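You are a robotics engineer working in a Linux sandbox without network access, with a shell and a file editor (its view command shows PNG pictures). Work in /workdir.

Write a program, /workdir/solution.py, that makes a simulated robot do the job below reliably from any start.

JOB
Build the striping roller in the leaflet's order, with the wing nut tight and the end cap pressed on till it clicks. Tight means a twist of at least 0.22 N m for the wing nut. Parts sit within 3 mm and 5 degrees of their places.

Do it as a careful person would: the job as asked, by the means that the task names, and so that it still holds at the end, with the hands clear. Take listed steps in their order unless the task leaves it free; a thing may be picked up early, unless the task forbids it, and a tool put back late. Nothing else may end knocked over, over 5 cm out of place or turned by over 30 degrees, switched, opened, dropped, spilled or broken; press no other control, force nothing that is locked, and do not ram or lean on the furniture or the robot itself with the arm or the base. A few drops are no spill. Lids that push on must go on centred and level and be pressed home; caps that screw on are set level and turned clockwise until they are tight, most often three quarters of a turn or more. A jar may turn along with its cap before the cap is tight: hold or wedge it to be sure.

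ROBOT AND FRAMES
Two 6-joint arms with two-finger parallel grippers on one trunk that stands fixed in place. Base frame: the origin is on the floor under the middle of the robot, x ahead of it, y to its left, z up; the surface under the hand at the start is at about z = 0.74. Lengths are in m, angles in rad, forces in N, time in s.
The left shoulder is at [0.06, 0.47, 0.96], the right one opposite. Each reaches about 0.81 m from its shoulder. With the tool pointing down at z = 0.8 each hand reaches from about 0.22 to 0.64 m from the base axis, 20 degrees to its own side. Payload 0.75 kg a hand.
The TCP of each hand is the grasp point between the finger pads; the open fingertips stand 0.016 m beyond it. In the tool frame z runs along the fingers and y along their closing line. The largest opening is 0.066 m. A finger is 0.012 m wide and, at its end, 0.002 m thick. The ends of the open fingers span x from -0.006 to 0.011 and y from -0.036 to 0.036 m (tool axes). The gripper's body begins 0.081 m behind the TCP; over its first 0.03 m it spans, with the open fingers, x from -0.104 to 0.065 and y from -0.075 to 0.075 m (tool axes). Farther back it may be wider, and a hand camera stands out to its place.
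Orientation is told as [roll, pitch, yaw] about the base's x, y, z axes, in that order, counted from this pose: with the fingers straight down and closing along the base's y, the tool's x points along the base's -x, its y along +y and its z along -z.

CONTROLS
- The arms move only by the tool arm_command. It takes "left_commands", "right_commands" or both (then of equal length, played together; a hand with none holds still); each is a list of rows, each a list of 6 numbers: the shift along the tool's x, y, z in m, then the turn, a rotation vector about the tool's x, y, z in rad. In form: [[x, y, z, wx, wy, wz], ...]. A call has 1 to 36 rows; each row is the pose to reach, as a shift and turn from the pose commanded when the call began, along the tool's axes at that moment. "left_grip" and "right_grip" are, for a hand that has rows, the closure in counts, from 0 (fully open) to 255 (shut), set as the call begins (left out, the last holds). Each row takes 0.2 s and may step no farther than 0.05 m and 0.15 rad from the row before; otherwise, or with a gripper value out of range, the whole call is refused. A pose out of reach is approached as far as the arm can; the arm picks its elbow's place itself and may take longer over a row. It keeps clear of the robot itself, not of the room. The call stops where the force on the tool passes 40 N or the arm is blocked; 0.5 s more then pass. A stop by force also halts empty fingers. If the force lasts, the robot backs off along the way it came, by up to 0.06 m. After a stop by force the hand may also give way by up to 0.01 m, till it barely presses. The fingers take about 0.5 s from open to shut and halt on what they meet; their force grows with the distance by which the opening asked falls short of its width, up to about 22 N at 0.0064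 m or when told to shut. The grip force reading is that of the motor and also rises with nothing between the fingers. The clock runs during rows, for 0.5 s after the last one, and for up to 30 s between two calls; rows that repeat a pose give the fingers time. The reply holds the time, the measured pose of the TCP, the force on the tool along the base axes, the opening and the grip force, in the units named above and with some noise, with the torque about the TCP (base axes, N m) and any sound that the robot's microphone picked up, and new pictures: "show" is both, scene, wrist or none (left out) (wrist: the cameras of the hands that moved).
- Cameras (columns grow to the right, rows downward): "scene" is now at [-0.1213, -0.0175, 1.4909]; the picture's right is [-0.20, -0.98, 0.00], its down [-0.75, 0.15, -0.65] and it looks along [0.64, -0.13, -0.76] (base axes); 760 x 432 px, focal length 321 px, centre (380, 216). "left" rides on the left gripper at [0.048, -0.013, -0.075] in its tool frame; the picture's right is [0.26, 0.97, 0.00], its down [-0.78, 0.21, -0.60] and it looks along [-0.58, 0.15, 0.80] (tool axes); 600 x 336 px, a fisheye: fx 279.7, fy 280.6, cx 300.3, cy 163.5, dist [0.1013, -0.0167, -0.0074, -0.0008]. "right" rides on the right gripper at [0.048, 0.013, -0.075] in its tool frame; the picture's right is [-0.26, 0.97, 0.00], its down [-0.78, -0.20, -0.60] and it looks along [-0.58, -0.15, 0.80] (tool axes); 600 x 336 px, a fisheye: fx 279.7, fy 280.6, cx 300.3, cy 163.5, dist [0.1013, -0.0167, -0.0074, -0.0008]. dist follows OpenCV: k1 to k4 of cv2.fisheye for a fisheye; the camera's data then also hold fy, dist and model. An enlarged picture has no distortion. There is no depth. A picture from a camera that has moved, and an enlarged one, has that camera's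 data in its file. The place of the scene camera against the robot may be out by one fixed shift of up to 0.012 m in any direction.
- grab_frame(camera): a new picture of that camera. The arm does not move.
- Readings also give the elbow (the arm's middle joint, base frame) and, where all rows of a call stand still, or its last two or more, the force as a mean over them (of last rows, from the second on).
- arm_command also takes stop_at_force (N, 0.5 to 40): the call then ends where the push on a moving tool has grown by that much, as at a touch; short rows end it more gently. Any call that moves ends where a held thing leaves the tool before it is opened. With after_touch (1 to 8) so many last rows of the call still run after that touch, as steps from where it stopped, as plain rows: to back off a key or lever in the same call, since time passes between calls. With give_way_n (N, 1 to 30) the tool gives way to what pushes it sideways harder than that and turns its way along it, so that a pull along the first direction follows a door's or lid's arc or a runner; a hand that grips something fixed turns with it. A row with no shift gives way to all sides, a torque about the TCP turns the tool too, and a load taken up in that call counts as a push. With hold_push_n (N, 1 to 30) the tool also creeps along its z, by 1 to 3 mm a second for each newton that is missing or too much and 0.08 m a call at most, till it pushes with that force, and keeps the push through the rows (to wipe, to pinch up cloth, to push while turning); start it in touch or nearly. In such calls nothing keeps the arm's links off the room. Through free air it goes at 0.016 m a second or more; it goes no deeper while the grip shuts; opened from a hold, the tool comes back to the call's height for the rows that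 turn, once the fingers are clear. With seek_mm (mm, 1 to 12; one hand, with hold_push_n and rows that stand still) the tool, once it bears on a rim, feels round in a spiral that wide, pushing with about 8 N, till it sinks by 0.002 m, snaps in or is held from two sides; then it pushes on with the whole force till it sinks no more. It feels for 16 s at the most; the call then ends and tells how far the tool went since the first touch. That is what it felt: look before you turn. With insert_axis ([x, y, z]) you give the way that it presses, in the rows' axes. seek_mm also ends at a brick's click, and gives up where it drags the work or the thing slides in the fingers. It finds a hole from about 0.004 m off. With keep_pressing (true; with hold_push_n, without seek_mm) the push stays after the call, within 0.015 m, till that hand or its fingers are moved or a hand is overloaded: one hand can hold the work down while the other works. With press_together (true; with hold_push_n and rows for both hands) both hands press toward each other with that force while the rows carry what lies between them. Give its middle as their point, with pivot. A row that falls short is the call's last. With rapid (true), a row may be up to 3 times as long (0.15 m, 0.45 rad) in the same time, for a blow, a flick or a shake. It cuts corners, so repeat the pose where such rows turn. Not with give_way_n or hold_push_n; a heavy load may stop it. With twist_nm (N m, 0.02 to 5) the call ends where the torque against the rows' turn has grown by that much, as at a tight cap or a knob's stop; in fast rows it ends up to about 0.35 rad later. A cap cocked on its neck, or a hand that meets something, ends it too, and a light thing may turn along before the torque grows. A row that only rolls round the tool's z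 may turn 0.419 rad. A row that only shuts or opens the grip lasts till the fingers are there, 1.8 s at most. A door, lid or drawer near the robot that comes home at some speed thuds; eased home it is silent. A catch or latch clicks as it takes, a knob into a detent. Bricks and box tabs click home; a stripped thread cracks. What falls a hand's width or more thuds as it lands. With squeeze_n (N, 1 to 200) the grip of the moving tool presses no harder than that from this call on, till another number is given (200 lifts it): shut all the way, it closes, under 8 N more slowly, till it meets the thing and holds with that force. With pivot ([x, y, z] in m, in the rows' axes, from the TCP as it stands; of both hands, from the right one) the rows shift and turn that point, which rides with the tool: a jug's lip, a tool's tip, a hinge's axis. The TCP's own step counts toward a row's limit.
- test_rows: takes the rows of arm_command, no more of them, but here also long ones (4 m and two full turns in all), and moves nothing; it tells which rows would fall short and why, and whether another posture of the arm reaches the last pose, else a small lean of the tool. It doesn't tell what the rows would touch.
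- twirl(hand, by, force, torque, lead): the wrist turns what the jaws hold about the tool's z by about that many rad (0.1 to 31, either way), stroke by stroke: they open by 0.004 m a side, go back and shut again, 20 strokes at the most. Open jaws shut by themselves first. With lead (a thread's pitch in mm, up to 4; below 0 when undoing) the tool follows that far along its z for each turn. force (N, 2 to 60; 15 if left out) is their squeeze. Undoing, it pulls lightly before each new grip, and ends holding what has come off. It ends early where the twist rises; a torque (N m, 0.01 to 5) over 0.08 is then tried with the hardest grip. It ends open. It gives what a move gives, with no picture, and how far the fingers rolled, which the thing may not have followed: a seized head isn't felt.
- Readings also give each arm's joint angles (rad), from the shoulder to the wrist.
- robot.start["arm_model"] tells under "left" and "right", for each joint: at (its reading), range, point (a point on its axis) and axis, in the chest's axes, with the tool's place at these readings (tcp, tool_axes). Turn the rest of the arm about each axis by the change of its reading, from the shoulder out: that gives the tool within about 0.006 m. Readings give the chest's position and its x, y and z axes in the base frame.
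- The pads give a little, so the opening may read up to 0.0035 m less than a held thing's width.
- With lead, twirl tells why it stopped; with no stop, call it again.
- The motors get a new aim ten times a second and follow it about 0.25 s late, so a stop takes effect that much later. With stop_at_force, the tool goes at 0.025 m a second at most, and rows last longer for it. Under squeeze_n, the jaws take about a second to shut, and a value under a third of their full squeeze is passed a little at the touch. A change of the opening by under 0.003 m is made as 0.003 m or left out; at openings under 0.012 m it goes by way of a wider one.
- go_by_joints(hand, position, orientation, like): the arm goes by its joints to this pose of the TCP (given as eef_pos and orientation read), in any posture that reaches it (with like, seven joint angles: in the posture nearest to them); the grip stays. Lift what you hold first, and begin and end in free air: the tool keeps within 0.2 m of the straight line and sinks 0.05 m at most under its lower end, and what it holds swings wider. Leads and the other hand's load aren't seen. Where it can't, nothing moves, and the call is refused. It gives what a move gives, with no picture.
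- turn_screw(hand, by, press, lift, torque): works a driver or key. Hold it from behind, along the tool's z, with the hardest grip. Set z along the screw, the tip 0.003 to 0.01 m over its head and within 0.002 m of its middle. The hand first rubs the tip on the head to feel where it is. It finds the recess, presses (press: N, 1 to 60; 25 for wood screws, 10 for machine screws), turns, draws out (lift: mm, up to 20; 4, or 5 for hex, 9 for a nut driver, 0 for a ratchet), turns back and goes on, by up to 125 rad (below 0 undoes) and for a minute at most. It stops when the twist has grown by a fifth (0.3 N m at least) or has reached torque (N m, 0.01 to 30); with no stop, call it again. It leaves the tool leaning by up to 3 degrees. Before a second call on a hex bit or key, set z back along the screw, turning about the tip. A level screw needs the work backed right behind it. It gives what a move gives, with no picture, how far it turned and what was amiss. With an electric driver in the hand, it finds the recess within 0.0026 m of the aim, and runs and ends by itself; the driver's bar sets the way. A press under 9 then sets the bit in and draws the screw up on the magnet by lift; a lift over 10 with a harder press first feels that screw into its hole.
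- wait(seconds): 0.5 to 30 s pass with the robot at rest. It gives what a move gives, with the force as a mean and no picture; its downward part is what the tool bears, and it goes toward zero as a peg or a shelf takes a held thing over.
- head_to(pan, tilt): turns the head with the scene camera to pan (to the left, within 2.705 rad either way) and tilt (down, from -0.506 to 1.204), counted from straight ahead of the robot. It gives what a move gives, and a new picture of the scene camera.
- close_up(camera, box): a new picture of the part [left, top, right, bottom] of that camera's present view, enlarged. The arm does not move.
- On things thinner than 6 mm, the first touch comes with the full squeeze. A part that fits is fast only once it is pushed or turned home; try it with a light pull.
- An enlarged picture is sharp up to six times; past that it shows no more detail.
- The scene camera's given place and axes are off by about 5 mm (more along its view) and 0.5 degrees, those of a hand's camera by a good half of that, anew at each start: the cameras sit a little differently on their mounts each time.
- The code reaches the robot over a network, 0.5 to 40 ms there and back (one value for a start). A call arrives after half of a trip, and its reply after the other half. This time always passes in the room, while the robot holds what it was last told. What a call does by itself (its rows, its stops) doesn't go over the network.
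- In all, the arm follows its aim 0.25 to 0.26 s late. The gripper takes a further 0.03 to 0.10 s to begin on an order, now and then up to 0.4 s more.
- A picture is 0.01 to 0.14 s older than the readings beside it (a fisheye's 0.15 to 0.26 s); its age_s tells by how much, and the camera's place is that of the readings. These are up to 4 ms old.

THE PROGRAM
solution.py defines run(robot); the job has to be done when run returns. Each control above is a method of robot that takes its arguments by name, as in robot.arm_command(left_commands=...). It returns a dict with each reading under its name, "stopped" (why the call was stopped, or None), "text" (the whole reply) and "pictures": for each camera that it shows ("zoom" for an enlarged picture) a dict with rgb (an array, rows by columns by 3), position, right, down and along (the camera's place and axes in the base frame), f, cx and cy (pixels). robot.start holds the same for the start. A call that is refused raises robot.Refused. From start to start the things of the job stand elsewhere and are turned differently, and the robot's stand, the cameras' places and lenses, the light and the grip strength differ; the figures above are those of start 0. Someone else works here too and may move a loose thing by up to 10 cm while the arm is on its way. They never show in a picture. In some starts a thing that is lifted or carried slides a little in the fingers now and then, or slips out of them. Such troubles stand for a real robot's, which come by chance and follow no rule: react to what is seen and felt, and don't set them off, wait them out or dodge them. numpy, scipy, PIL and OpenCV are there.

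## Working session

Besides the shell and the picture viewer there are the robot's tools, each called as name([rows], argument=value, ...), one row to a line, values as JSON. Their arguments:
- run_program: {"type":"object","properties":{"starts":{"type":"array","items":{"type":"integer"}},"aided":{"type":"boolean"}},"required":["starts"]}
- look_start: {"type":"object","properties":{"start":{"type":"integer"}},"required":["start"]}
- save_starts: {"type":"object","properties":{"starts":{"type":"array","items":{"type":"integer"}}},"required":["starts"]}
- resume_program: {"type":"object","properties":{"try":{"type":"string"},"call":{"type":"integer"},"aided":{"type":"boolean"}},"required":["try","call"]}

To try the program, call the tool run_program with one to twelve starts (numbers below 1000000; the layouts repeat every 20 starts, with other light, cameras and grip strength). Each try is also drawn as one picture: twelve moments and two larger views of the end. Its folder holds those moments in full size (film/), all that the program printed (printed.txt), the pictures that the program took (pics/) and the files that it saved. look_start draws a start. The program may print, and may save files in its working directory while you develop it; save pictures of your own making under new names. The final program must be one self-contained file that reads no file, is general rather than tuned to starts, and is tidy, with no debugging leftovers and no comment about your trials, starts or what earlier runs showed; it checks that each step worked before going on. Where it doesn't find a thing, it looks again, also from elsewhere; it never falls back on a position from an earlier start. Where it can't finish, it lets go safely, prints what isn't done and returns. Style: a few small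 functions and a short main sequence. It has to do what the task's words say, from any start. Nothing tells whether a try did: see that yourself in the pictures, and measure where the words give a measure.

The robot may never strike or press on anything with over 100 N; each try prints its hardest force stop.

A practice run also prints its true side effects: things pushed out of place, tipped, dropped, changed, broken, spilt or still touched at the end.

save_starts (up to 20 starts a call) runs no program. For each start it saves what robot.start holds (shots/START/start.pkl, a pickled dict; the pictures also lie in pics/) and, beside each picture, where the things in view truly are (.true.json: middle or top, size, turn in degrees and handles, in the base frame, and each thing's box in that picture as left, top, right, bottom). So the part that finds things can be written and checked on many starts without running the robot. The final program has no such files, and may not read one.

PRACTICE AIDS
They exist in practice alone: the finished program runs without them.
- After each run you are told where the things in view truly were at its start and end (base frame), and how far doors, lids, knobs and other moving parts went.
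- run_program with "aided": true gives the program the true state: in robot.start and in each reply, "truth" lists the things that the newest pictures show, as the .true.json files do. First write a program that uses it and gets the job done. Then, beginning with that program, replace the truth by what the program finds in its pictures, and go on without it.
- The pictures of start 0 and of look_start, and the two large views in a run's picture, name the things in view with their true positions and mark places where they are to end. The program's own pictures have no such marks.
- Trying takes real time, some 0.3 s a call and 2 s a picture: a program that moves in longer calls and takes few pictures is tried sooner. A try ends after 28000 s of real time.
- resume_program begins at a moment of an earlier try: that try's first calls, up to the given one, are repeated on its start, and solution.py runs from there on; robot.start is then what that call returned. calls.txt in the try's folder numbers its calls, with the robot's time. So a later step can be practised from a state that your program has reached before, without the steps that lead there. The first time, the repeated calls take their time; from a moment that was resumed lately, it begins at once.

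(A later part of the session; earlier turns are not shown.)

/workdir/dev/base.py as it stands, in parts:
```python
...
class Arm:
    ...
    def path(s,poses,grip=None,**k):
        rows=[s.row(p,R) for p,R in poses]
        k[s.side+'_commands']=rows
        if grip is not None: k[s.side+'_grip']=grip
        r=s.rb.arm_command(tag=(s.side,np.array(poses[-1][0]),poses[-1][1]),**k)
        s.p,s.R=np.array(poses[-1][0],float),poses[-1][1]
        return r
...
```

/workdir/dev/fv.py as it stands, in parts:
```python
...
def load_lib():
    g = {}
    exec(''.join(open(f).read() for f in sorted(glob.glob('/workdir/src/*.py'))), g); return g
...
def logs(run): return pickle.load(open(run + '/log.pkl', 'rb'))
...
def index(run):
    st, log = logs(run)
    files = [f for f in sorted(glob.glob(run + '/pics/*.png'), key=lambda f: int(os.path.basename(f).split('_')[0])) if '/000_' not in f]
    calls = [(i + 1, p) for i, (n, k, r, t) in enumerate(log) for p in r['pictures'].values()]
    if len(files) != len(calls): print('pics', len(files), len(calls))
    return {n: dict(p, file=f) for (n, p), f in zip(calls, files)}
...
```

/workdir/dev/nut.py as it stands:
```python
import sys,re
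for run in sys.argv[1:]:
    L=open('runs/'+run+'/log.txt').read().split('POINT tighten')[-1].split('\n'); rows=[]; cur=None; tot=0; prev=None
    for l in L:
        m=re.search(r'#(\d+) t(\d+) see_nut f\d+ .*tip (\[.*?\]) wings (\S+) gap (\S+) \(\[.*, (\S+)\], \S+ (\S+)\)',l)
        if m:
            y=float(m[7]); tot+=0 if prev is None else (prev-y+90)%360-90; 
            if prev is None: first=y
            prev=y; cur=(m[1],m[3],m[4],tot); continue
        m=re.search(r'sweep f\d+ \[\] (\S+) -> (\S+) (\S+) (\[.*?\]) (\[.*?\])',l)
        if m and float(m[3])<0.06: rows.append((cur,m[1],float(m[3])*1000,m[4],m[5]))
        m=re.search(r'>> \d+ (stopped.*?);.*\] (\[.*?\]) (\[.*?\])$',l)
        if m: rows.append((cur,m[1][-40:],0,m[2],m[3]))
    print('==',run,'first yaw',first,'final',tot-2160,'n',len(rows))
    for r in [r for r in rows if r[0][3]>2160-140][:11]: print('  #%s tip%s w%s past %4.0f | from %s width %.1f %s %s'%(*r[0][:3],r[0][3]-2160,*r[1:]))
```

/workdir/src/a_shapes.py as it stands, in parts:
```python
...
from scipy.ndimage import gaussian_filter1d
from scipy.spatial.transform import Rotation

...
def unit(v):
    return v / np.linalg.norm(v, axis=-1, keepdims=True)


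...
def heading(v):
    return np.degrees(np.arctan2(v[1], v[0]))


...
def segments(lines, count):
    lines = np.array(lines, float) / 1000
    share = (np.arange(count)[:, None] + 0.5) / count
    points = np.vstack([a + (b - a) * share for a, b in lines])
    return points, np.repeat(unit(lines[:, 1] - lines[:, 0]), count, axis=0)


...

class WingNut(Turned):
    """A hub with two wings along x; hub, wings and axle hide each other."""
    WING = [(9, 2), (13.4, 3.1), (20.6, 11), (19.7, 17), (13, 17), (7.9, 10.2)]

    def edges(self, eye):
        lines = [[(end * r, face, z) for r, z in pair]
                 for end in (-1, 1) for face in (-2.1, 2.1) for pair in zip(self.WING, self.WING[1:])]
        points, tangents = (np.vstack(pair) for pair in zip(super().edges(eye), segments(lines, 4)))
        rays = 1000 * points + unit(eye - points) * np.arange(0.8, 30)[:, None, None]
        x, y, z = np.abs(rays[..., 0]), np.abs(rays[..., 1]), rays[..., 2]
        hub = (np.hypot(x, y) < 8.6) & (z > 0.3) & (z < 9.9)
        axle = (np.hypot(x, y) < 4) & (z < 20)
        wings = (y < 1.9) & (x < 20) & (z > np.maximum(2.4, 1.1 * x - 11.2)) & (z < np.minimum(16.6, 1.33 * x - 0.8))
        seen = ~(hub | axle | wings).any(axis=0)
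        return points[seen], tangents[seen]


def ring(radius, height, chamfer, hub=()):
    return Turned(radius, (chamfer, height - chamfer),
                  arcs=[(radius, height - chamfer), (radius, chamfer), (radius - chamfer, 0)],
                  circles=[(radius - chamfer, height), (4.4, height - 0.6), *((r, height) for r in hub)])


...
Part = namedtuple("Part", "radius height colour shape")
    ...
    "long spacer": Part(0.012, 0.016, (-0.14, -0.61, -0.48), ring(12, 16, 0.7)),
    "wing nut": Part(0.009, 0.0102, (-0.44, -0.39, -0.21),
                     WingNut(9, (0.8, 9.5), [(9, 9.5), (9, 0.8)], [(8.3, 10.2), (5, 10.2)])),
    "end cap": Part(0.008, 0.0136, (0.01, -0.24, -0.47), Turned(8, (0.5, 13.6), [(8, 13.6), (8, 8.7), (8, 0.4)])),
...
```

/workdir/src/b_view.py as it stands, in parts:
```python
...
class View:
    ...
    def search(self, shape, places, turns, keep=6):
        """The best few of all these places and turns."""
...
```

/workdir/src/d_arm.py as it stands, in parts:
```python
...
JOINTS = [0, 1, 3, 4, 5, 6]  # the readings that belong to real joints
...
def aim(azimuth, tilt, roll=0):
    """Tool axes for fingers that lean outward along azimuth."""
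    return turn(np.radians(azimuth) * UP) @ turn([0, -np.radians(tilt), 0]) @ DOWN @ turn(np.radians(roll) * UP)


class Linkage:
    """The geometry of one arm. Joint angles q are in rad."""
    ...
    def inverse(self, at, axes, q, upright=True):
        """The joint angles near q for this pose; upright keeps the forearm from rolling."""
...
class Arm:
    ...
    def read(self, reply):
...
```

View /tmp/sheet.png

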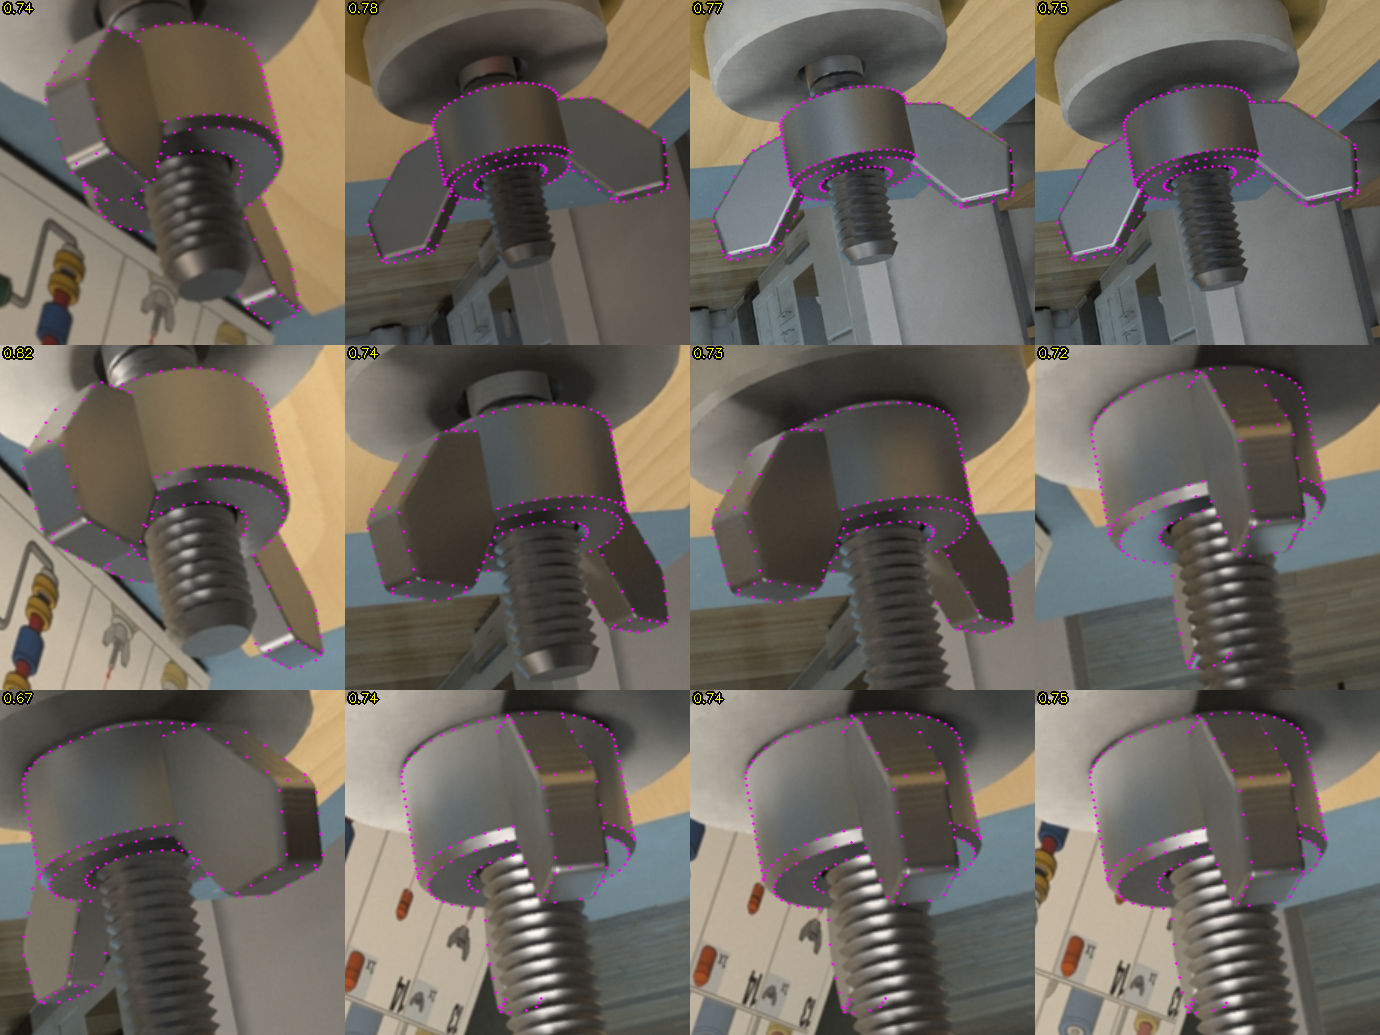

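```bash
cd /workdir && python3 - <<'EOF'
import re
p='src/a_shapes.py'; s=open(p).read()
a=s.index('class WingNut'); b=s.index('def ring(')
s=s[:a]+'''class WingNut(Turned):
    """A hub with two wings along x; hub, wings and axle hide each other."""
    WING = [(8.8, 9.6), (8.8, 2.2), (13.9, 3.3), (21, 11.2), (20, 17.3), (13.2, 17.3), (7.8, 10.3)]
    BOUNDS = ConvexHull(WING).equations

    def edges(self, eye):
        faces = [[(end * r, y, z) for r, z in pair]
                 for end in (-1, 1) for y in (-1.8, 1.8) for pair in zip(self.WING, self.WING[1:])]
        corners = [[(end * r, y, z) for y in (-1.8, 1.8)] for end in (-1, 1) for r, z in self.WING[3:6]]
        points, tangents = map(np.vstack, zip(super().edges(eye), segments(faces, 4), segments(corners, 2)))
        rays = 1000 * points + unit(eye - points) * np.arange(0.8, 40)[:, None, None]
        x, y, z = np.abs(rays[..., 0]), np.abs(rays[..., 1]), rays[..., 2]
        hub = (np.hypot(x, y) < 8.6) & (z > 0.3) & (z < 10)
        axle = (np.hypot(x, y) < 4) & (z < 20)
        wings = (y < 1.75) & (np.dstack([x, z, np.ones_like(x)]) @ self.BOUNDS.T < -0.05).all(axis=2)
        seen = ~(hub | axle | wings).any(axis=0)
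        return points[seen], tangents[seen]


'''+s[b:]
s=s.replace('''Part(0.009, 0.0102, (-0.44, -0.39, -0.21),
                     WingNut(9, (0.8, 9.5), [(9, 9.5), (9, 0.8)], [(8.3, 10.2), (5, 10.2)])),''','''Part(0.009, 0.0104, (-0.44, -0.39, -0.21),
                     WingNut(9, (0.8, 9.6), [(9, 9.6), (9, 0.8)], [(8.3, 10.4), (5, 10.4)])),''')
s=s.replace('from scipy.spatial.transform','from scipy.spatial import ConvexHull\nfrom scipy.spatial.transform')
open(p,'w').write(s)
EOF
python3 dev/nut.py 035_start11 035_start12 035_start13 035_start15 035_start17
```

```text
== 035_start11 first yaw 58.0 final 41.0 n 39
  #1258 tip[-0.6, -2.3, 4.1] w-53 past -107 | from 33 width 40.5 [-9.4, -10.3, -0.2] [0.1, -0.03, 0.15]
  #1261 tip[-1.4, -1.9, 2.9] w61 past  -42 | from 33 width 15.8 [-8.3, -9.7, 0.0] [0.28, -0.1, 0.4]
  #1264 tip[-1.1, -5.2, 4.8] w-8 past   28 | from 14 width 4.2 [-6.1, -7.4, -0.6] [0.22, -0.09, 0.49]
  #1269 tip[-0.3, 3.2, 4.0] w-22 past   41 | from -1 width 16.4 [-8.2, -9.8, 0.0] [0.17, -0.05, 0.09]
  #1274 tip[-1.1, 3.6, 4.6] w-20 past   41 | from -1 width 3.4 [-2.6, -4.4, 0.8] [0.23, -0.02, 0.46]
== 035_start12 first yaw 58.0 final 41.0 n 92
  #1011 tip[1.2, -2.7, 2.7] w-54 past -106 | from 33 width 40.3 [-2.8, -4.1, 0.4] [-0.08, 0.06, 0.08]
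  #1014 tip[1.1, -2.3, 4.0] w61 past  -41 | from 33 width 15.8 [-5.4, -6.2, -0.1] [0.19, 0.02, 0.42]
  #1017 tip[-1.1, -4.0, 6.2] w-6 past   26 | from 14 width 15.5 [-6.6, -9.0, 0.4] [0.17, -0.08, 0.35]
  #1022 tip[-0.4, 1.3, 5.5] w-6 past   26 | from 13 width 15.8 [-10.2, -11.0, 0.8] [0.21, -0.03, 0.37]
  #1027 tip[-0.5, 2.6, 5.5] w-6 past   26 | from 13 width 15.8 [-8.5, -11.3, 0.1] [0.21, -0.08, 0.33]
  #1032 tip[0.1, 2.6, 6.7] w-6 past   27 | from 13 width 15.5 [-7.7, -10.2, 0.8] [0.21, -0.01, 0.35]
  #1037 tip[0.2, 3.3, 6.0] w-6 past   27 | from 13 width 15.8 [-9.0, -11.2, 1.1] [0.23, 0.0, 0.36]
  #1042 tip[0.1, 2.8, 4.9] w-7 past   27 | from 13 width 15.8 [-8.8, -12.4, 0.6] [0.16, -0.12, 0.3]
  #1047 tip[0.1, 2.7, 5.1] w-7 past   27 | from 13 width 15.8 [-9.4, -11.5, 0.5] [0.21, -0.04, 0.34]
  #1052 tip[0.6, 2.1, 4.3] w-7 past   27 | from 12 width 15.8 [-8.8, -11.6, 1.0] [0.2, -0.03, 0.34]
  #1057 tip[-0.3, 1.5, 5.1] w-7 past   27 | from 12 width 15.8 [-9.4, -12.3, 0.8] [0.24, -0.03, 0.35]
== 035_start13 first yaw 42.0 final 41.0 n 85
  #975 tip[-0.9, -3.4, 6.4] w-55 past -122 | from 33 width 40.3 [-10.1, -10.2, 1.7] [0.28, -0.06, 0.12]
  #978 tip[-2.1, -1.5, 2.3] w57 past  -55 | from 33 width 15.5 [-9.6, -11.3, 0.3] [0.36, -0.13, 0.36]
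  #981 tip[-1.4, -1.8, 2.1] w-10 past   12 | from 10 width 16.3 [-11.4, -12.3, -0.1] [0.2, -0.01, 0.16]
  #988 tip[-1.0, 0.8, 6.3] w-23 past   24 | from -2 width 6.7 [-11.2, -11.9, 1.6] [0.16, -0.05, 0.07]
  #995 tip[-1.4, 0.5, 5.5] w-21 past   24 | from -2 width 3.7 [-9.2, -11.3, 0.3] [0.3, -0.05, 0.49]
  #1002 tip[-1.4, 0.7, 2.8] w-24 past   27 | from -5 width 6.3 [-10.6, -11.6, 1.1] [0.19, -0.06, 0.18]
  #1008 tip[-1.2, 3.7, 1.8] w-27 past   30 | from -8 width 16.6 [-10.8, -12.4, -3.2] [0.24, 0.0, 0.2]
  #1013 tip[-1.0, 4.3, 1.3] w-28 past   31 | from -8 width 16.6 [-10.3, -11.1, -1.7] [0.2, -0.05, 0.23]
  #1018 tip[-1.6, 4.7, 1.5] w-29 past   32 | from -10 width 16.6 [-11.1, -12.6, -2.6] [0.22, -0.07, 0.22]
  #1023 tip[-1.4, 4.7, 1.6] w-30 past   33 | from -10 width 16.6 [-9.3, -10.8, -1.7] [0.12, -0.05, 0.19]
  #1028 tip[-0.9, 4.7, 2.2] w-30 past   33 | from -11 width 16.6 [-9.5, -11.8, -2.8] [0.23, -0.01, 0.23]
== 035_start15 first yaw 36.0 final 30.0 n 75
  #1026 tip[-0.7, -4.1, 4.3] w-53 past -127 | from 33 width 40.4 [-10.4, -10.9, 0.0] [0.26, -0.05, 0.15]
  #1029 tip[-0.0, -2.7, 2.9] w57 past  -59 | from 33 width 15.8 [-11.3, -13.3, 0.7] [0.28, -0.07, 0.31]
  #1032 tip[0.1, -1.4, 4.9] w-10 past    9 | from 10 width 16.4 [-9.8, -11.2, -0.1] [0.18, -0.01, 0.14]
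  #1038 tip[-0.2, 2.5, 2.5] w-22 past   22 | from -3 width 16.4 [-10.7, -13.1, -0.1] [0.16, -0.02, 0.16]
  #1044 tip[-0.3, 3.8, 1.7] w-22 past   22 | from -3 width 16.4 [-10.5, -13.8, -0.2] [0.17, 0.0, 0.14]
  #1072 tip[-0.5, -1.1, 6.9] w-24 past   22 | from -3 width 3.2 [-9.5, -12.2, 1.2] [0.28, -0.07, 0.45]
  #1077 tip[0.3, 3.2, 3.2] w-25 past   25 | from -6 width 16.6 [-7.6, -8.9, 0.5] [0.14, 0.04, 0.19]
  #1082 tip[-1.4, 3.5, 1.9] w-26 past   25 | from -6 width 16.6 [-9.9, -11.9, -1.5] [0.15, 0.02, 0.21]
  #1087 tip[0.5, 4.6, 3.9] w-25 past   25 | from -6 width 16.6 [-9.6, -11.3, -0.7] [0.22, -0.05, 0.2]
  #1092 tip[0.4, 2.8, 2.2] w-26 past   25 | from -6 width 16.6 [-9.6, -12.3, -1.9] [0.22, 0.0, 0.23]
  #1097 tip[-0.3, 3.8, 4.5] w-26 past   26 | from -6 width 16.6 [-9.3, -11.9, 0.1] [0.19, -0.01, 0.23]
== 035_start17 first yaw 55.0 final 53.0 n 83
  #1125 tip[-0.5, -3.9, 3.2] w-55 past -111 | from 33 width 40.5 [-9.1, -9.8, -0.7] [-0.03, -0.06, 0.15]
  #1128 tip[0.5, -1.8, 3.1] w62 past  -47 | from 33 width 15.7 [-9.8, -11.4, -0.2] [0.26, -0.09, 0.31]
  #1131 tip[-1.6, -4.6, 4.3] w-7 past   23 | from 15 width 16.2 [-9.0, -10.1, -0.1] [0.16, -0.02, 0.11]
  #1138 tip[-2.5, 1.8, 3.8] w-18 past   33 | from -0 width 16.2 [-9.0, -9.1, -0.5] [0.18, -0.03, 0.11]
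  #1144 tip[-1.1, 2.6, 6.8] w-20 past   33 | from 2 width 3.5 [-6.5, -8.5, 0.0] [0.18, -0.11, 0.46]
  #1149 tip[-0.7, 6.4, 6.1] w-24 past   40 | from -5 width 3.2 [-9.4, -10.1, 2.7] [0.13, -0.07, 0.29]
  #1154 tip[0.2, 4.3, 6.6] w-27 past   42 | from -7 width 6.7 [-6.2, -6.4, 1.9] [0.04, -0.27, 0.14]
  #1159 tip[-0.7, 4.4, 5.4] w-38 past   51 | from -16 width 16.5 [-9.5, -9.3, 0.0] [0.22, -0.11, 0.23]
  #1164 tip[-1.6, 6.0, 6.1] w-37 past   52 | from -16 width 16.5 [-5.0, -5.5, 1.7] [0.15, -0.04, 0.2]
  #1169 tip[-1.4, 5.6, 5.9] w-37 past   52 | from -16 width 16.5 [-3.5, -5.0, 0.4] [0.1, 0.04, 0.14]
  #1174 tip[-0.2, 5.2, 4.5] w-37 past   52 | from -17 width 16.5 [-10.5, -10.6, 0.5] [0.11, -0.16, 0.24]
```

```bash
cd /workdir && cat /tmp/r1.py; cat > /tmp/r2.py <<'EOF'
import sys; sys.path.insert(0,'/workdir/dev')
from fv import *
g=load_lib(); globals().update({k:v for k,v in g.items() if not k.startswith('__')})
np.set_printoptions(precision=2,suppress=True,linewidth=160)
st,log=logs('runs/035_start12'); L=Linkage(st,'right'); print(np.array(st['arm_model']['right']['range'])[JOINTS])
at=np.array([0.605,-0.039,0.912]); az=heading(at-L.points[1])
for tilt in (40,45,50,55):
    print('tilt',tilt)
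    q=np.array([0.6,0.4,1.5,0,0.6,0]); ax=aim(az,tilt); q=L.inverse(at-ax@[0.005,0,0.016],ax,q)
    for y in range(0,-56,-2):
        ax=aim(az+y,tilt)
        try: q=L.inverse(at-ax@[0.005,0,0.016],ax,q,upright=False)
        except Hitch: print('  out',y); break
        if y%8==0 or y<-36: print('  ',y,q)
EOF
python3 /tmp/r2.py
```

```text
import sys,re,glob; sys.path.insert(0,'/workdir/dev')
from fv import *
globals().update(load_lib())
np.set_printoptions(precision=2,suppress=True,linewidth=200)
for run in ['runs/035_start13','runs/035_start11','runs/035_start10']:
    st,log=logs(run); P=pickle.load(open(run+'/points.pkl','rb')); H=pickle.loads([v[1] for v in P.values() if v[0]=='tighten'][0])[0]
    if run.endswith('13'): print(np.array(st['arm_model']['right']['range']))
    for side in ('right','left')[:1+run.endswith('13')]:
        L=Linkage(st,side); h=H[side]; ax=h['axle']; at=ax[2]-0.022*ax[3][:,2]; up=ax[3][:,2]; out=unit((at-L.points[1])*[1,1,0]); s=unit(np.cross(up,out)); A=np.c_[np.cross(s,up),s,up]
        print(run,side,np.hypot(*(at-L.points[1])[:2]).round(3),np.degrees([up@out,up@s]))
        for tilt in (45,55,65,75,85):
            res=[]
            for sg in (-1,1):
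                q=np.array([np.radians(heading(out))*L.axes[0,2],0.9,1.0,0,0.3,0]); best=None
                for yaw in range(0,91,2):
                    axes=A@aim(sg*yaw,tilt)
                    try: q=L.inverse(at-axes@h['corner'],axes,q,upright=False); best=sg*yaw,q
                    except Hitch: break
                res.append(best)
            print('  ',tilt,res)
[[-3.05  3.05]
 [-1.82  1.22]
 [ 0.03  3.11]
 [-3.05  3.05]
 [-1.83  2.2 ]
 [-3.05  3.05]]
tilt 40
   0 [ 0.67  0.83  0.86 -0.    0.75 -0.  ]
   -8 [ 0.7   0.84  0.84 -0.16  0.77  0.25]
   -16 [ 0.73  0.87  0.79 -0.3   0.83  0.47]
   -24 [ 0.76  0.92  0.7  -0.4   0.93  0.66]
   -32 [ 0.79  1.    0.53 -0.48  1.08  0.8 ]
   -38 [ 0.81  1.11  0.32 -0.51  1.23  0.86]
  out -40
tilt 45
   0 [ 0.67  0.78  1.01 -0.    0.57 -0.  ]
   -8 [ 0.71  0.78  0.99 -0.22  0.6   0.31]
   -16 [ 0.74  0.81  0.95 -0.4   0.67  0.58]
   -24 [ 0.78  0.85  0.86 -0.53  0.78  0.78]
   -32 [ 0.81  0.92  0.73 -0.6   0.93  0.93]
   -38 [ 0.83  1.    0.58 -0.63  1.06  1.  ]
   -40 [ 0.83  1.04  0.51 -0.64  1.11  1.01]
   -42 [ 0.84  1.09  0.41 -0.64  1.17  1.01]
  out -44
tilt 50
   0 [ 0.67  0.74  1.13 -0.    0.4  -0.  ]
   -8 [ 0.71  0.75  1.11 -0.33  0.44  0.42]
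   -16 [ 0.75  0.77  1.07 -0.56  0.53  0.73]
   -24 [ 0.79  0.81  0.99 -0.69  0.67  0.94]
   -32 [ 0.82  0.88  0.87 -0.75  0.82  1.07]
   -38 [ 0.84  0.94  0.74 -0.77  0.95  1.14]
   -40 [ 0.85  0.97  0.69 -0.78  1.    1.15]
   -42 [ 0.86  1.    0.62 -0.78  1.05  1.16]
   -44 [ 0.86  1.04  0.54 -0.78  1.1   1.16]
   -46 [ 0.87  1.1   0.44 -0.78  1.17  1.15]
  out -48
tilt 55
   0 [ 0.67  0.71  1.23 -0.    0.24 -0.  ]
   -8 [ 0.72  0.72  1.21 -0.54  0.3   0.63]
   -16 [ 0.76  0.74  1.17 -0.8   0.42  0.97]
   -24 [ 0.8   0.79  1.09 -0.9   0.58  1.15]
   -32 [ 0.84  0.85  0.97 -0.93  0.74  1.25]
   -38 [ 0.86  0.91  0.85 -0.93  0.88  1.29]
   -40 [ 0.87  0.94  0.8  -0.93  0.93  1.29]
   -42 [ 0.87  0.96  0.75 -0.92  0.97  1.3 ]
   -44 [ 0.88  1.    0.68 -0.92  1.03  1.3 ]
   -46 [ 0.88  1.03  0.61 -0.91  1.08  1.29]
   -48 [ 0.89  1.08  0.52 -0.9   1.14  1.28]
   -50 [ 0.89  1.15  0.38 -0.89  1.21  1.25]
  out -52
```

```bash
cd /workdir && grep -h "on_axle" runs/035_start1[0-7]/log.txt | awk '{print}' | cut -c1-110 | head -100; grep -n -A28 "POINT wide" runs/035_start14/log.txt | cut -c1-200
```

```text
  #61 t82 on_axle f23 [0.82, 0.65] True 160.2 163.0 ([0.605, -0.039, 0.768], 0, -165.0)
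  #132 t173 on_axle f49 [0.85, 0.7] True 152.6 155.0 ([0.604, -0.039, 0.777], 0, -136.0)
  #204 t265 on_axle f72 [0.82, 0.54] True 143.9 144.0 ([0.605, -0.039, 0.787], 0, 170.0)
  #314 t397 on_axle f113 [0.83, 0.7] True 132.9 135.0 ([0.604, -0.039, 0.797], 0, 170.0)
  #356 t448 on_axle f131 [0.8, 0.65] True 123.3 124.0 ([0.604, -0.04, 0.811], 0, -159.0)
  #431 t538 on_axle f155 [0.78, 0.7] True 105.9 108.0 ([0.604, -0.039, 0.832], 0, -145.0)
  #484 t596 on_axle f176 [0.78, 0.63] True 79.5 82.0 ([0.604, -0.04, 0.853], 0, -172.0)
  #549 t679 on_axle f199 [0.74, 0.68] True 64.7 66.0 ([0.604, -0.039, 0.866], 0, -161.0)
  #617 t764 on_axle f222 [0.7, 0.67] True 56.0 55.0 ([0.605, -0.039, 0.876], 0, -178.0)
  #689 t852 on_axle f248 [0.68, 0.8] True 47.4 46.0 ([0.605, -0.039, 0.886], 0, 179.0)
  #755 t936 on_axle f274 [0.64, 0.77] True 35.3 35.0 ([0.604, -0.039, 0.895], 0, -165.0)
  #946 t1234 on_axle f311 [0.71, 0.43] False 14.3 27.0 ([0.373, 0.008, 0.76], 0, 66.0)
  #1145 t1526 on_axle f356 [0.64, 0.77] True 21.0 27.0 ([0.605, -0.04, 0.916], 0, 48.0)
  #69 t95 on_axle f23 [0.87, 0.66] True 157.2 163.0 ([0.604, -0.039, 0.768], 0, -179.0)
  #174 t235 on_axle f53 [0.87, 0.67] True 150.5 155.0 ([0.605, -0.039, 0.777], 0, -158.0)
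  #238 t319 on_axle f76 [0.85, 0.55] True 136.8 144.0 ([0.604, -0.039, 0.787], 0, -154.0)
  #350 t459 on_axle f111 [0.85, 0.71] True 130.3 135.0 ([0.604, -0.039, 0.797], 0, -133.0)
  #415 t531 on_axle f135 [0.84, 0.59] True 122.0 124.0 ([0.604, -0.039, 0.811], 0, -166.0)
  #459 t588 on_axle f153 [0.82, 0.71] True 105.0 108.0 ([0.605, -0.039, 0.832], 0, -148.0)
  #506 t649 on_axle f171 [0.76, 0.74] True 79.8 82.0 ([0.604, -0.04, 0.853], 0, -153.0)
  #571 t731 on_axle f194 [0.74, 0.71] True 63.0 66.0 ([0.604, -0.038, 0.866], 0, -168.0)
  #667 t848 on_axle f223 [0.8, 0.69] True 56.1 55.0 ([0.604, -0.039, 0.876], 0, -169.0)
  #766 t970 on_axle f258 [0.73, 0.8] True 47.1 46.0 ([0.604, -0.039, 0.886], 0, -174.0)
  #884 t1098 on_axle f296 [0.63, 0.76] True 36.0 35.0 ([0.604, -0.039, 0.895], 0, -167.0)
  #1141 t1450 on_axle f359 [0.66, 0.73] True 20.2 27.0 ([0.604, -0.038, 0.916], 0, 58.0)
  #1329 t1857 on_axle f567 [0.49, 0.84] True 9.5 16.8 ([0.605, -0.04, 0.928], 0, -156.0)
  #62 t88 on_axle f23 [0.81, 0.65] True 159.0 163.0 ([0.604, -0.039, 0.768], 0, -161.0)
  #140 t188 on_axle f52 [0.79, 0.67] True 152.3 155.0 ([0.605, -0.039, 0.777], 0, -177.0)
  #211 t282 on_axle f75 [0.78, 0.54] True 142.5 144.0 ([0.604, -0.04, 0.787], 0, -137.0)
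  #301 t390 on_axle f107 [0.84, 0.7] True 131.4 135.0 ([0.604, -0.039, 0.797], 0, -130.0)
  #346 t447 on_axle f125 [0.83, 0.65] True 122.6 124.0 ([0.605, -0.039, 0.811], 0, -172.0)
  #402 t512 on_axle f149 [0.78, 0.71] True 106.0 108.0 ([0.604, -0.039, 0.832], 0, -138.0)
  #443 t565 on_axle f167 [0.82, 0.64] True 79.5 82.0 ([0.604, -0.039, 0.853], 0, -134.0)
  #579 t716 on_axle f207 [0.84, 0.69] True 63.7 66.0 ([0.604, -0.04, 0.866], 0, -180.0)
  #668 t822 on_axle f239 [0.64, 0.59] True 56.7 55.0 ([0.604, -0.04, 0.876], 0, -173.0)
  #746 t923 on_axle f265 [0.55, 0.82] True 47.7 46.0 ([0.604, -0.039, 0.886], 0, -175.0)
  #825 t1022 on_axle f291 [0.54, 0.74] True 35.9 35.0 ([0.605, -0.04, 0.895], 0, -167.0)
  #895 t1130 on_axle f314 [0.51, 0.69] True 20.1 27.0 ([0.604, -0.039, 0.916], 0, 58.0)
  #75 t99 on_axle f26 [0.85, 0.64] True 160.7 163.0 ([0.604, -0.039, 0.768], 0, -160.0)
  #142 t187 on_axle f49 [0.85, 0.64] True 154.2 155.0 ([0.605, -0.039, 0.777], 0, -134.0)
  #210 t270 on_axle f72 [0.84, 0.57] True 132.9 144.0 ([0.604, -0.039, 0.787], 0, -154.0)
  #287 t365 on_axle f98 [0.84, 0.67] True 135.2 135.0 ([0.604, -0.04, 0.797], 0, 166.0)
  #355 t440 on_axle f122 [0.83, 0.61] True 126.3 124.0 ([0.605, -0.039, 0.811], 0, -147.0)
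  #408 t501 on_axle f143 [0.82, 0.66] True 109.5 108.0 ([0.604, -0.039, 0.832], 0, -19.0)
  #453 t554 on_axle f161 [0.8, 0.67] True 84.1 82.0 ([0.604, -0.039, 0.853], 0, -164.0)
  #529 t645 on_axle f187 [0.77, 0.66] True 66.4 66.0 ([0.605, -0.039, 0.866], 0, -173.0)
  #599 t733 on_axle f210 [0.74, 0.59] True 54.6 55.0 ([0.604, -0.039, 0.876], 0, -170.0)
  #672 t826 on_axle f233 [0.7, 0.73] True 46.9 46.0 ([0.605, -0.039, 0.886], 0, 176.0)
  #761 t926 on_axle f262 [0.67, 0.73] True 35.4 35.0 ([0.605, -0.039, 0.895], 0, -160.0)
  #836 t1037 on_axle f285 [0.65, 0.56] True 19.8 27.0 ([0.604, -0.039, 0.916], 0, 42.0)
  #77 t96 on_axle f32 [0.87, 0.65] True 162.6 163.0 ([0.604, -0.039, 0.768], 0, -166.0)
  #146 t186 on_axle f55 [0.87, 0.66] True 155.4 155.0 ([0.604, -0.039, 0.777], 0, -136.0)
  #216 t276 on_axle f78 [0.87, 0.64] True 145.2 144.0 ([0.604, -0.04, 0.787], 0, -170.0)
  #304 t382 on_axle f104 [0.87, 0.68] True 135.6 135.0 ([0.604, -0.04, 0.797], 0, -33.0)
  #348 t436 on_axle f125 [0.85, 0.66] True 125.5 124.0 ([0.604, -0.039, 0.811], 0, -176.0)
  #403 t503 on_axle f146 [0.48, 0.19] False -1.1 108.0 ([0.605, -0.039, 0.914], 0, -149.0)
  #69 t92 on_axle f23 [0.77, 0.64] True 159.7 163.0 ([0.604, -0.039, 0.768], 0, -156.0)
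  #149 t189 on_axle f49 [0.81, 0.63] True 151.1 155.0 ([0.604, -0.039, 0.777], 0, -136.0)
  #212 t267 on_axle f72 [0.81, 0.58] True 143.1 144.0 ([0.605, -0.039, 0.787], 0, -154.0)
  #309 t382 on_axle f104 [0.78, 0.66] True 132.3 135.0 ([0.605, -0.039, 0.797], 0, 173.0)
  #379 t463 on_axle f131 [0.77, 0.53] True 122.0 124.0 ([0.604, -0.04, 0.811], 0, -155.0)
  #431 t527 on_axle f152 [0.76, 0.66] True 105.2 108.0 ([0.604, -0.039, 0.832], 0, -149.0)
  #473 t578 on_axle f170 [0.79, 0.6] True 80.8 82.0 ([0.604, -0.039, 0.853], 0, -156.0)
  #556 t678 on_axle f193 [0.72, 0.64] True 64.2 66.0 ([0.605, -0.039, 0.866], 0, -177.0)
  #623 t759 on_axle f216 [0.7, 0.69] True 57.9 55.0 ([0.605, -0.039, 0.876], 0, 173.0)
  #749 t911 on_axle f257 [0.61, 0.77] True 47.8 46.0 ([0.605, -0.039, 0.886], 0, 176.0)
  #827 t1011 on_axle f280 [0.58, 0.69] True 37.3 35.0 ([0.604, -0.039, 0.895], 0, -171.0)
  #896 t1114 on_axle f303 [0.49, 0.66] True 22.0 27.0 ([0.604, -0.039, 0.916], 0, 36.0)
  #65 t89 on_axle f23 [0.92, 0.64] True 162.2 163.0 ([0.604, -0.039, 0.768], 0, -157.0)
  #138 t183 on_axle f46 [0.92, 0.71] True 155.0 155.0 ([0.604, -0.039, 0.777], 0, -140.0)
  #243 t305 on_axle f81 [0.93, 0.63] True 144.7 144.0 ([0.605, -0.039, 0.787], 0, -163.0)
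  #322 t402 on_axle f110 [0.91, 0.7] True 135.5 135.0 ([0.604, -0.039, 0.797], 0, 176.0)
  #66 t90 on_axle f23 [0.86, 0.65] True 163.0 163.0 ([0.605, -0.038, 0.768], 0, -164.0)
  #144 t188 on_axle f49 [0.87, 0.64] True 157.0 155.0 ([0.604, -0.04, 0.777], 0, 130.0)
  #218 t284 on_axle f72 [0.86, 0.61] True 147.7 144.0 ([0.604, -0.039, 0.788], 0, -166.0)
  #291 t378 on_axle f95 [0.88, 0.67] True 136.0 135.0 ([0.604, -0.039, 0.797], 0, -138.0)
  #342 t438 on_axle f116 [0.88, 0.6] True 124.5 124.0 ([0.604, -0.04, 0.811], 0, -156.0)
  #448 t560 on_axle f152 [0.87, 0.69] True 111.0 108.0 ([0.604, -0.038, 0.832], 0, -150.0)
  #495 t622 on_axle f170 [0.64, 0.81] True 29.8 82.0 ([0.603, -0.038, 0.909], 0, -156.0)
  #642 t795 on_axle f220 [0.83, 0.67] True 69.1 66.0 ([0.605, -0.039, 0.866], 0, -174.0)
  #719 t886 on_axle f246 [0.73, 0.66] True 56.3 55.0 ([0.603, -0.039, 0.876], 0, -168.0)
  #829 t1007 on_axle f281 [0.69, 0.76] True 46.8 46.0 ([0.605, -0.039, 0.886], 0, 169.0)
  #894 t1090 on_axle f304 [0.68, 0.71] True 35.3 35.0 ([0.604, -0.039, 0.895], 0, -171.0)
  #969 t1199 on_axle f330 [0.68, 0.74] True 19.8 27.0 ([0.604, -0.039, 0.916], 0, 55.0)
92:POINT wide ring #348 t436
93-  #351 t443 choose f127 [] wide ring right [ 0.3303 -0.1436] 0.88 room 35.3 9
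94-  #354 t448 first_look f127 [0.8] [-12.6, -2.3, 4.1] [-0.0285 -0.008   0.9996]
95-  #365 t459 check_load f131 [0.82] 0.0444 [1.0, 0.5, 8.2] ([0.32, -0.15, 0.815], 0, -135.0)
96-  #365 t459 pick f127  [0.85, 0.82, 0.82]
97-  #368 t464 check_load f132 [0.8] 0.0444 [0.8, 0.6, 8.4] ([0.607, -0.034, 0.959], 1, -148.0)
98-  #370 t468 watch f133 [0.73] [-0.1, 0.1, -0.5]
99-  #373 t469 gauge f134 [0.8, 0.76, 0.83] e [0.2, 1.0] gap 11.2 lean [-1.2, 0.0] ([0.605, -0.04, 0.951], 1, -150.0)
100-  #381 t478 gauge f137 [0.79, 0.95, 0.78] e [0.2, 0.7] gap 0.9 lean [-2.0, -0.1] ([0.605, -0.039, 0.941], 2, -150.0)
101-  #389 t486 gauge f140 [0.79, 0.97, 0.76] e [0.7, 0.0] gap 2.6 lean [-2.2, -0.0] ([0.604, -0.039, 0.943], 2, -150.0)
102-  #398 t496 gauge f143 [0.78, 0.97, 0.69] e [0.6, -0.4] gap -4.8 lean [-1.5, -0.2] ([0.604, -0.039, 0.935], 2, -150.0)
103-  #403 t503 watch f146 [0.48] [0.0, 0.0, 0.0]
104-  #403 t503 on_axle f146 [0.48, 0.19] False -1.1 108.0 ([0.605, -0.039, 0.914], 0, -149.0)
105-  #412 t515 choose HITCH no wide ring was seen within reach fits 148 []
106-  #413 t516 recover f148 [] left
107-  #414 t518 recover f148 [] right
108-  #422 t524 choose HITCH no wide ring was seen within reach fits 148 []
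109-  #423 t525 recover f148 [] left
110-  #424 t526 recover f148 [] right
111-  #432 t532 choose HITCH no wide ring was seen within reach fits 148 []
112-  #433 t534 recover f148 [] left
113-  #434 t535 recover f148 [] right
114-  #442 t541 choose HITCH no wide ring was seen within reach fits 148 []
115-  #443 t543 recover f148 [] left
116-  #444 t544 recover f148 [] right
117-  #452 t550 choose HITCH no wide ring was seen within reach fits 148 []
118-  #453 t552 recover f148 [] left
119-  #454 t553 recover f148 [] right
120-  #455 t554 recover f148 [] left
```

```bash
cd /workdir && grep -H "HITCH" runs/035_start1[1-7]/log.txt | grep -v -E "no wide ring|pick HITCH the wing nut has" | cut -c10-170; grep -H ">>" runs/035_start1*/log.txt | cut -c10-200 | grep -v thud | head -30; grep -c thud runs/035_start1*/log.txt; sed -n '/POINT long spacer #448/,/POINT short spacer #642/p' runs/035_start17/log.txt | cut -c1-180
```

```text
start11/log.txt:  #103 t147 pick HITCH the narrow ring was moved fits 30 [0.75, 0.07]
start11/log.txt:  #929 t1175 check_load HITCH the wing nut has slipped fits 307 [0.45, 0.35]
start11/log.txt:  #981 t1255 first_look HITCH the wing nut was not found fits 314 [0.53]
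start11/log.txt:  #981 t1255 pick HITCH the wing nut was not found fits 314 [0.53]
start12/log.txt:  #478 t618 pick HITCH the narrow ring was moved fits 174 [0.75, 0.06]
start15/log.txt:  #1052 t1446 see_nut HITCH the wing nut is not seen on the axle fits 587 [0.34, 0.36, 0.4, 0.32, 0.52, 0.43]
start16/log.txt:  #330 t417 pick HITCH the long spacer was moved fits 112 [0.72, 0.14]
start16/log.txt:  #342 t435 pick HITCH the long spacer was moved fits 114 [0.7, 0.13]
start16/log.txt:  #354 t454 pick HITCH the long spacer was moved fits 116 [0.7, 0.12]
start16/log.txt:  #366 t472 pick HITCH the long spacer was moved fits 118 [0.69, 0.13]
start16/log.txt:  #378 t490 pick HITCH the long spacer was moved fits 120 [0.71, 0.11]
start16/log.txt:  #390 t508 pick HITCH the long spacer was moved fits 122 [0.7, 0.12]
start11/log.txt:   >> 1347 None ['heard: snap'] [3.8, 3.2, 16.7] [0.11, -0.26, 0.02]
runs/035_start10/log.txt:3
runs/035_start11/log.txt:3
runs/035_start12/log.txt:2
runs/035_start13/log.txt:2
runs/035_start14/log.txt:3
runs/035_start15/log.txt:3
runs/035_start16/log.txt:2
runs/035_start17/log.txt:2
POINT long spacer #448 t560
  #451 t567 choose f154 [] long spacer right [ 0.3213 -0.0218] 0.83 room 113.4 7
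  #454 t572 first_look f154 [0.68] [21.7, -20.6, -7.4] [0.0436 0.0317 0.9985]
  #465 t583 check_load f158 [0.79] 0.0221 [1.5, 0.2, 5.9] ([0.337, -0.028, 0.809], 0, -136.0)
  #465 t583 pick f154  [0.77, 0.79, 0.75]
  #468 t588 check_load f159 [0.8] 0.0221 [1.6, 0.4, 5.7] ([0.604, -0.04, 0.96], 0, -156.0)
  #470 t592 watch f160 [0.7] [0.3, 0.2, 0.2]
  #473 t593 gauge f161 [0.73, 0.64, 0.7] e [2.2, 1.8] gap 14.6 lean [0.7, -0.2] ([0.603, -0.041, 0.95], 1, -156.0)
  #483 t607 gauge f164 [0.74, 0.91, 0.65] e [0.9, -0.7] gap 4.4 lean [0.6, -0.2] ([0.603, -0.039, 0.94], 1, -156.0)
  #490 t615 gauge f167 [0.73, 0.94, 0.69] e [-0.0, 0.4] gap -8.2 lean [1.1, -0.5] ([0.605, -0.039, 0.927], 1, -156.0)
  #495 t622 watch f170 [0.64] [-4.8, -3.0, -3.7]
  #495 t622 on_axle f170 [0.64, 0.81] True 29.8 82.0 ([0.603, -0.038, 0.909], 0, -156.0)
POINT narrow ring #495 t622
  #498 t628 choose f172 [] narrow ring left [0.6365 0.1946] 0.85 room 15.2 6
  #501 t634 first_look f172 [0.75] [23.7, -3.2, 3.3] [-0.0332 -0.0198  0.9993]
  #512 t645 check_load f176 [0.81] 0.044 [0.8, -0.3, 2.7] ([0.656, 0.19, 0.808], 0, -134.0)
  #512 t645 pick f172  [0.8, 0.74, 0.74]
  #512 t645 free_spot f177 [] [0.398 0.   ] [37.7, 53.5]
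  #524 t662 put f177 [] [-3.9, -0.6, -1.6]
  #527 t667 choose f177 [] narrow ring right [0.4062 0.002 ] 0.89 room 46.8 6
  #530 t673 first_look f177 [0.74] [20.0, -18.5, -8.2] [0.0458 0.0154 0.9988]
  #541 t684 check_load f181 [0.75] 0.0448 [0.2, 0.7, 1.0] ([0.426, -0.004, 0.808], 0, -163.0)
  #541 t684 pick f177  [0.79, 0.74, 0.71]
  #544 t689 check_load f182 [0.8] 0.0448 [0.3, 0.6, 1.4] ([0.605, -0.037, 0.964], 0, -176.0)
  #546 t692 watch f183 [0.51] [0.0, 0.0, 0.0]
  #549 t694 gauge f184 [0.8, 0.37, 0.82] e [0.9, 1.0] gap 19.4 lean [1.4, -0.3] ([0.604, -0.041, 0.952], 1, -177.0)
  #557 t702 gauge f187 [0.81, 0.57, 0.74] e [0.6, -0.0] gap -1.0 lean [0.2, -0.3] ([0.603, -0.039, 0.932], 0, -176.0)
  #565 t711 gauge f190 [0.81, 0.47, 0.76] e [1.1, -2.6] gap 5.1 lean [0.9, -0.0] ([0.604, -0.039, 0.937], 1, -176.0)
  #577 t725 gauge f193 [0.81, 0.45, 0.74] e [-2.0, -4.8] gap 1.2 lean [2.1, 0.2] ([0.609, -0.04, 0.933], 2, -177.0)
  #584 t730 gauge f196 [0.79, 0.5, 0.73] e [1.8, 1.1] gap 2.5 lean [0.4, -0.1] ([0.61, -0.046, 0.933], 0, -177.0)
  #595 t744 gauge f199 [0.8, 0.48, 0.74] e [-3.8, -1.2] gap 2.0 lean [1.5, -0.1] ([0.613, -0.041, 0.933], 1, -177.0)
  #600 t749 gauge f202 [0.81, 0.51, 0.73] e [0.7, -0.4] gap 2.7 lean [-0.1, -0.0] ([0.61, -0.044, 0.933], 0, -177.0)
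  #607 t757 gauge f205 [0.81, 0.5, 0.72] e [-1.4, 0.7] gap 2.0 lean [1.2, 0.1] ([0.612, -0.044, 0.933], 1, -178.0)
  #614 t765 gauge f208 [0.81, 0.5, 0.73] e [-1.8, 0.3] gap 1.9 lean [1.3, 0.4] ([0.612, -0.043, 0.933], 1, -177.0)
  #623 t774 gauge f211 [0.8, 0.51, 0.71] e [-4.8, 9.1] gap 0.8 lean [1.5, 0.3] ([0.614, -0.044, 0.933], 1, -178.0)
  #633 t785 gauge f214 [0.82, 0.96, 0.7] e [-0.1, 1.9] gap 2.3 lean [-0.4, 0.1] ([0.605, -0.04, 0.934], 0, -177.0)
  #637 t788 gauge f217 [0.81, 0.98, 0.69] e [-0.8, -0.2] gap -10.4 lean [-0.0, -0.0] ([0.605, -0.038, 0.922], 0, -177.0)
  #642 t795 watch f220 [0.83] [-4.8, -3.4, -2.9]
  #642 t795 on_axle f220 [0.83, 0.67] True 69.1 66.0 ([0.605, -0.039, 0.866], 0, -174.0)
POINT short spacer #642 t795
```

```bash
cd /workdir && cat > /tmp/s4.py <<'EOF'
import re,glob,numpy as np
for run in sorted(glob.glob('runs/03[2-5]_*')):
    prev=None
    for l in open(run+'/log.txt'):
        if 'first_look' in l: prev=None
        m=re.search(r'#(\d+) .*check_load f\d+ (\[.*?\]) (\S+) (\[.*?\]) \((\[.*?\]), (\d+)',l)
        if m:
            v=np.array(eval(m[4])); t=int(m[6])
            if prev is not None and (np.abs(v-prev[0]).max()>1.6 or abs(t-prev[1])>3) or t>6: print(run,m[1],m[2],prev,v,t)
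            prev=v,t
EOF
python3 /tmp/s4.py; sed -n '/POINT wing nut/,/POINT tighten/p' runs/035_start11/log.txt | cut -c1-180 | head -30
```

```text
runs/032_start1 40 [0.67] None [-0.4 -4.6  0.6] 10
runs/032_start7 41 [0.58] None [-0.8 -3.9  1.3] 8
runs/035_start10 773 [0.6] None [-0.5 -3.  -0. ] 8
runs/035_start11 900 [0.61] None [ 0.4 -4.5 -0.3] 8
runs/035_start11 1072 [0.47, 0.54] (array([-0.1,  0.5,  1.4]), 1) [3.  0.8 0.3] 0
runs/035_start12 844 [0.61] None [-0.9 -4.1  2.2] 10
runs/035_start13 575 [0.7] (array([0. , 0.1, 0.3]), 0) [-1.1 -0.6  0.5] 5
POINT wing nut #884 t1098
  #887 t1104 choose f298 [] wing nut left [0.4819 0.1192] 0.75 room 29.3 1
  #890 t1110 first_look f298 [0.7] [2.6, 14.4, 3.4] [-0.0422 -0.0303  0.9986]
  #900 t1128 check_load f302 [0.61] 0.0168 [0.4, -4.5, -0.3] ([0.487, 0.127, 0.812], 8, -136.0)
  #900 t1128 pick f298  [0.76, 0.7, 0.66]
  #900 t1128 free_spot f303 [] [0.374 0.   ] [30.5, 63.4]
  #911 t1148 put f303 [] [4.9, -4.2, 6.0]
  #914 t1154 choose f303 [] wing nut right [ 0.3667 -0.002 ] 0.66 room 69.0 1
  #917 t1160 first_look f303 [0.62] [10.9, 6.1, -3.7] [0.0005 0.0118 0.9999]
  #929 t1175 check_load HITCH the wing nut has slipped fits 307 [0.45, 0.35]
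  #929 t1175 pick HITCH the wing nut has slipped fits 303 [0.62, 0.59, 0.55, 0.59, 0.45, 0.35]
  #930 t1177 recover f309 [] left
  #945 t1197 put f309 [] [3.5, 1.7, 0.5]
  #947 t1203 recover f309 [] right
  #948 t1203 choose f309 [] wing nut left [0.3667 0.002 ] 0.65 room 32.7 1
  #951 t1209 first_look f309 [0.62] [6.2, 16.6, 5.2] [-0.045  -0.0391  0.9982]
  #963 t1227 check_load f313 [0.59] 0.0168 [-3.1, 2.6, 5.5] ([0.379, 0.012, 0.81], 3, 77.0)
  #963 t1227 pick f309  [0.68, 0.62, 0.66]
  #963 t1227 free_spot f314 [] [0.374 0.   ] [30.5, 63.4]
  #975 t1242 put f314 [] [2.3, -3.4, -2.8]
  #978 t1249 choose f314 [] wing nut right [0.3706 0.002 ] 0.64 room 63.6 1
  #981 t1255 first_look HITCH the wing nut was not found fits 314 [0.53]
  #981 t1255 pick HITCH the wing nut was not found fits 314 [0.53]
  #982 t1261 recover f315 [] left
  #987 t1270 recover f315 [] right
  #994 t1274 choose f315 [] wing nut left [0.3666 0.0018] 0.67 room 30.5 1
  #997 t1280 first_look f315 [0.58] [9.4, 15.5, 4.8] [-0.0564 -0.0409  0.9976]
  #1008 t1298 check_load f319 [0.65] 0.0168 [-2.9, 4.1, 4.0] ([0.378, 0.008, 0.811], 1, 66.0)
  #1008 t1298 pick f315  [0.63, 0.61, 0.62]
  #1008 t1298 free_spot f320 [] [0.374 0.   ] [28.5, 60.9]
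```

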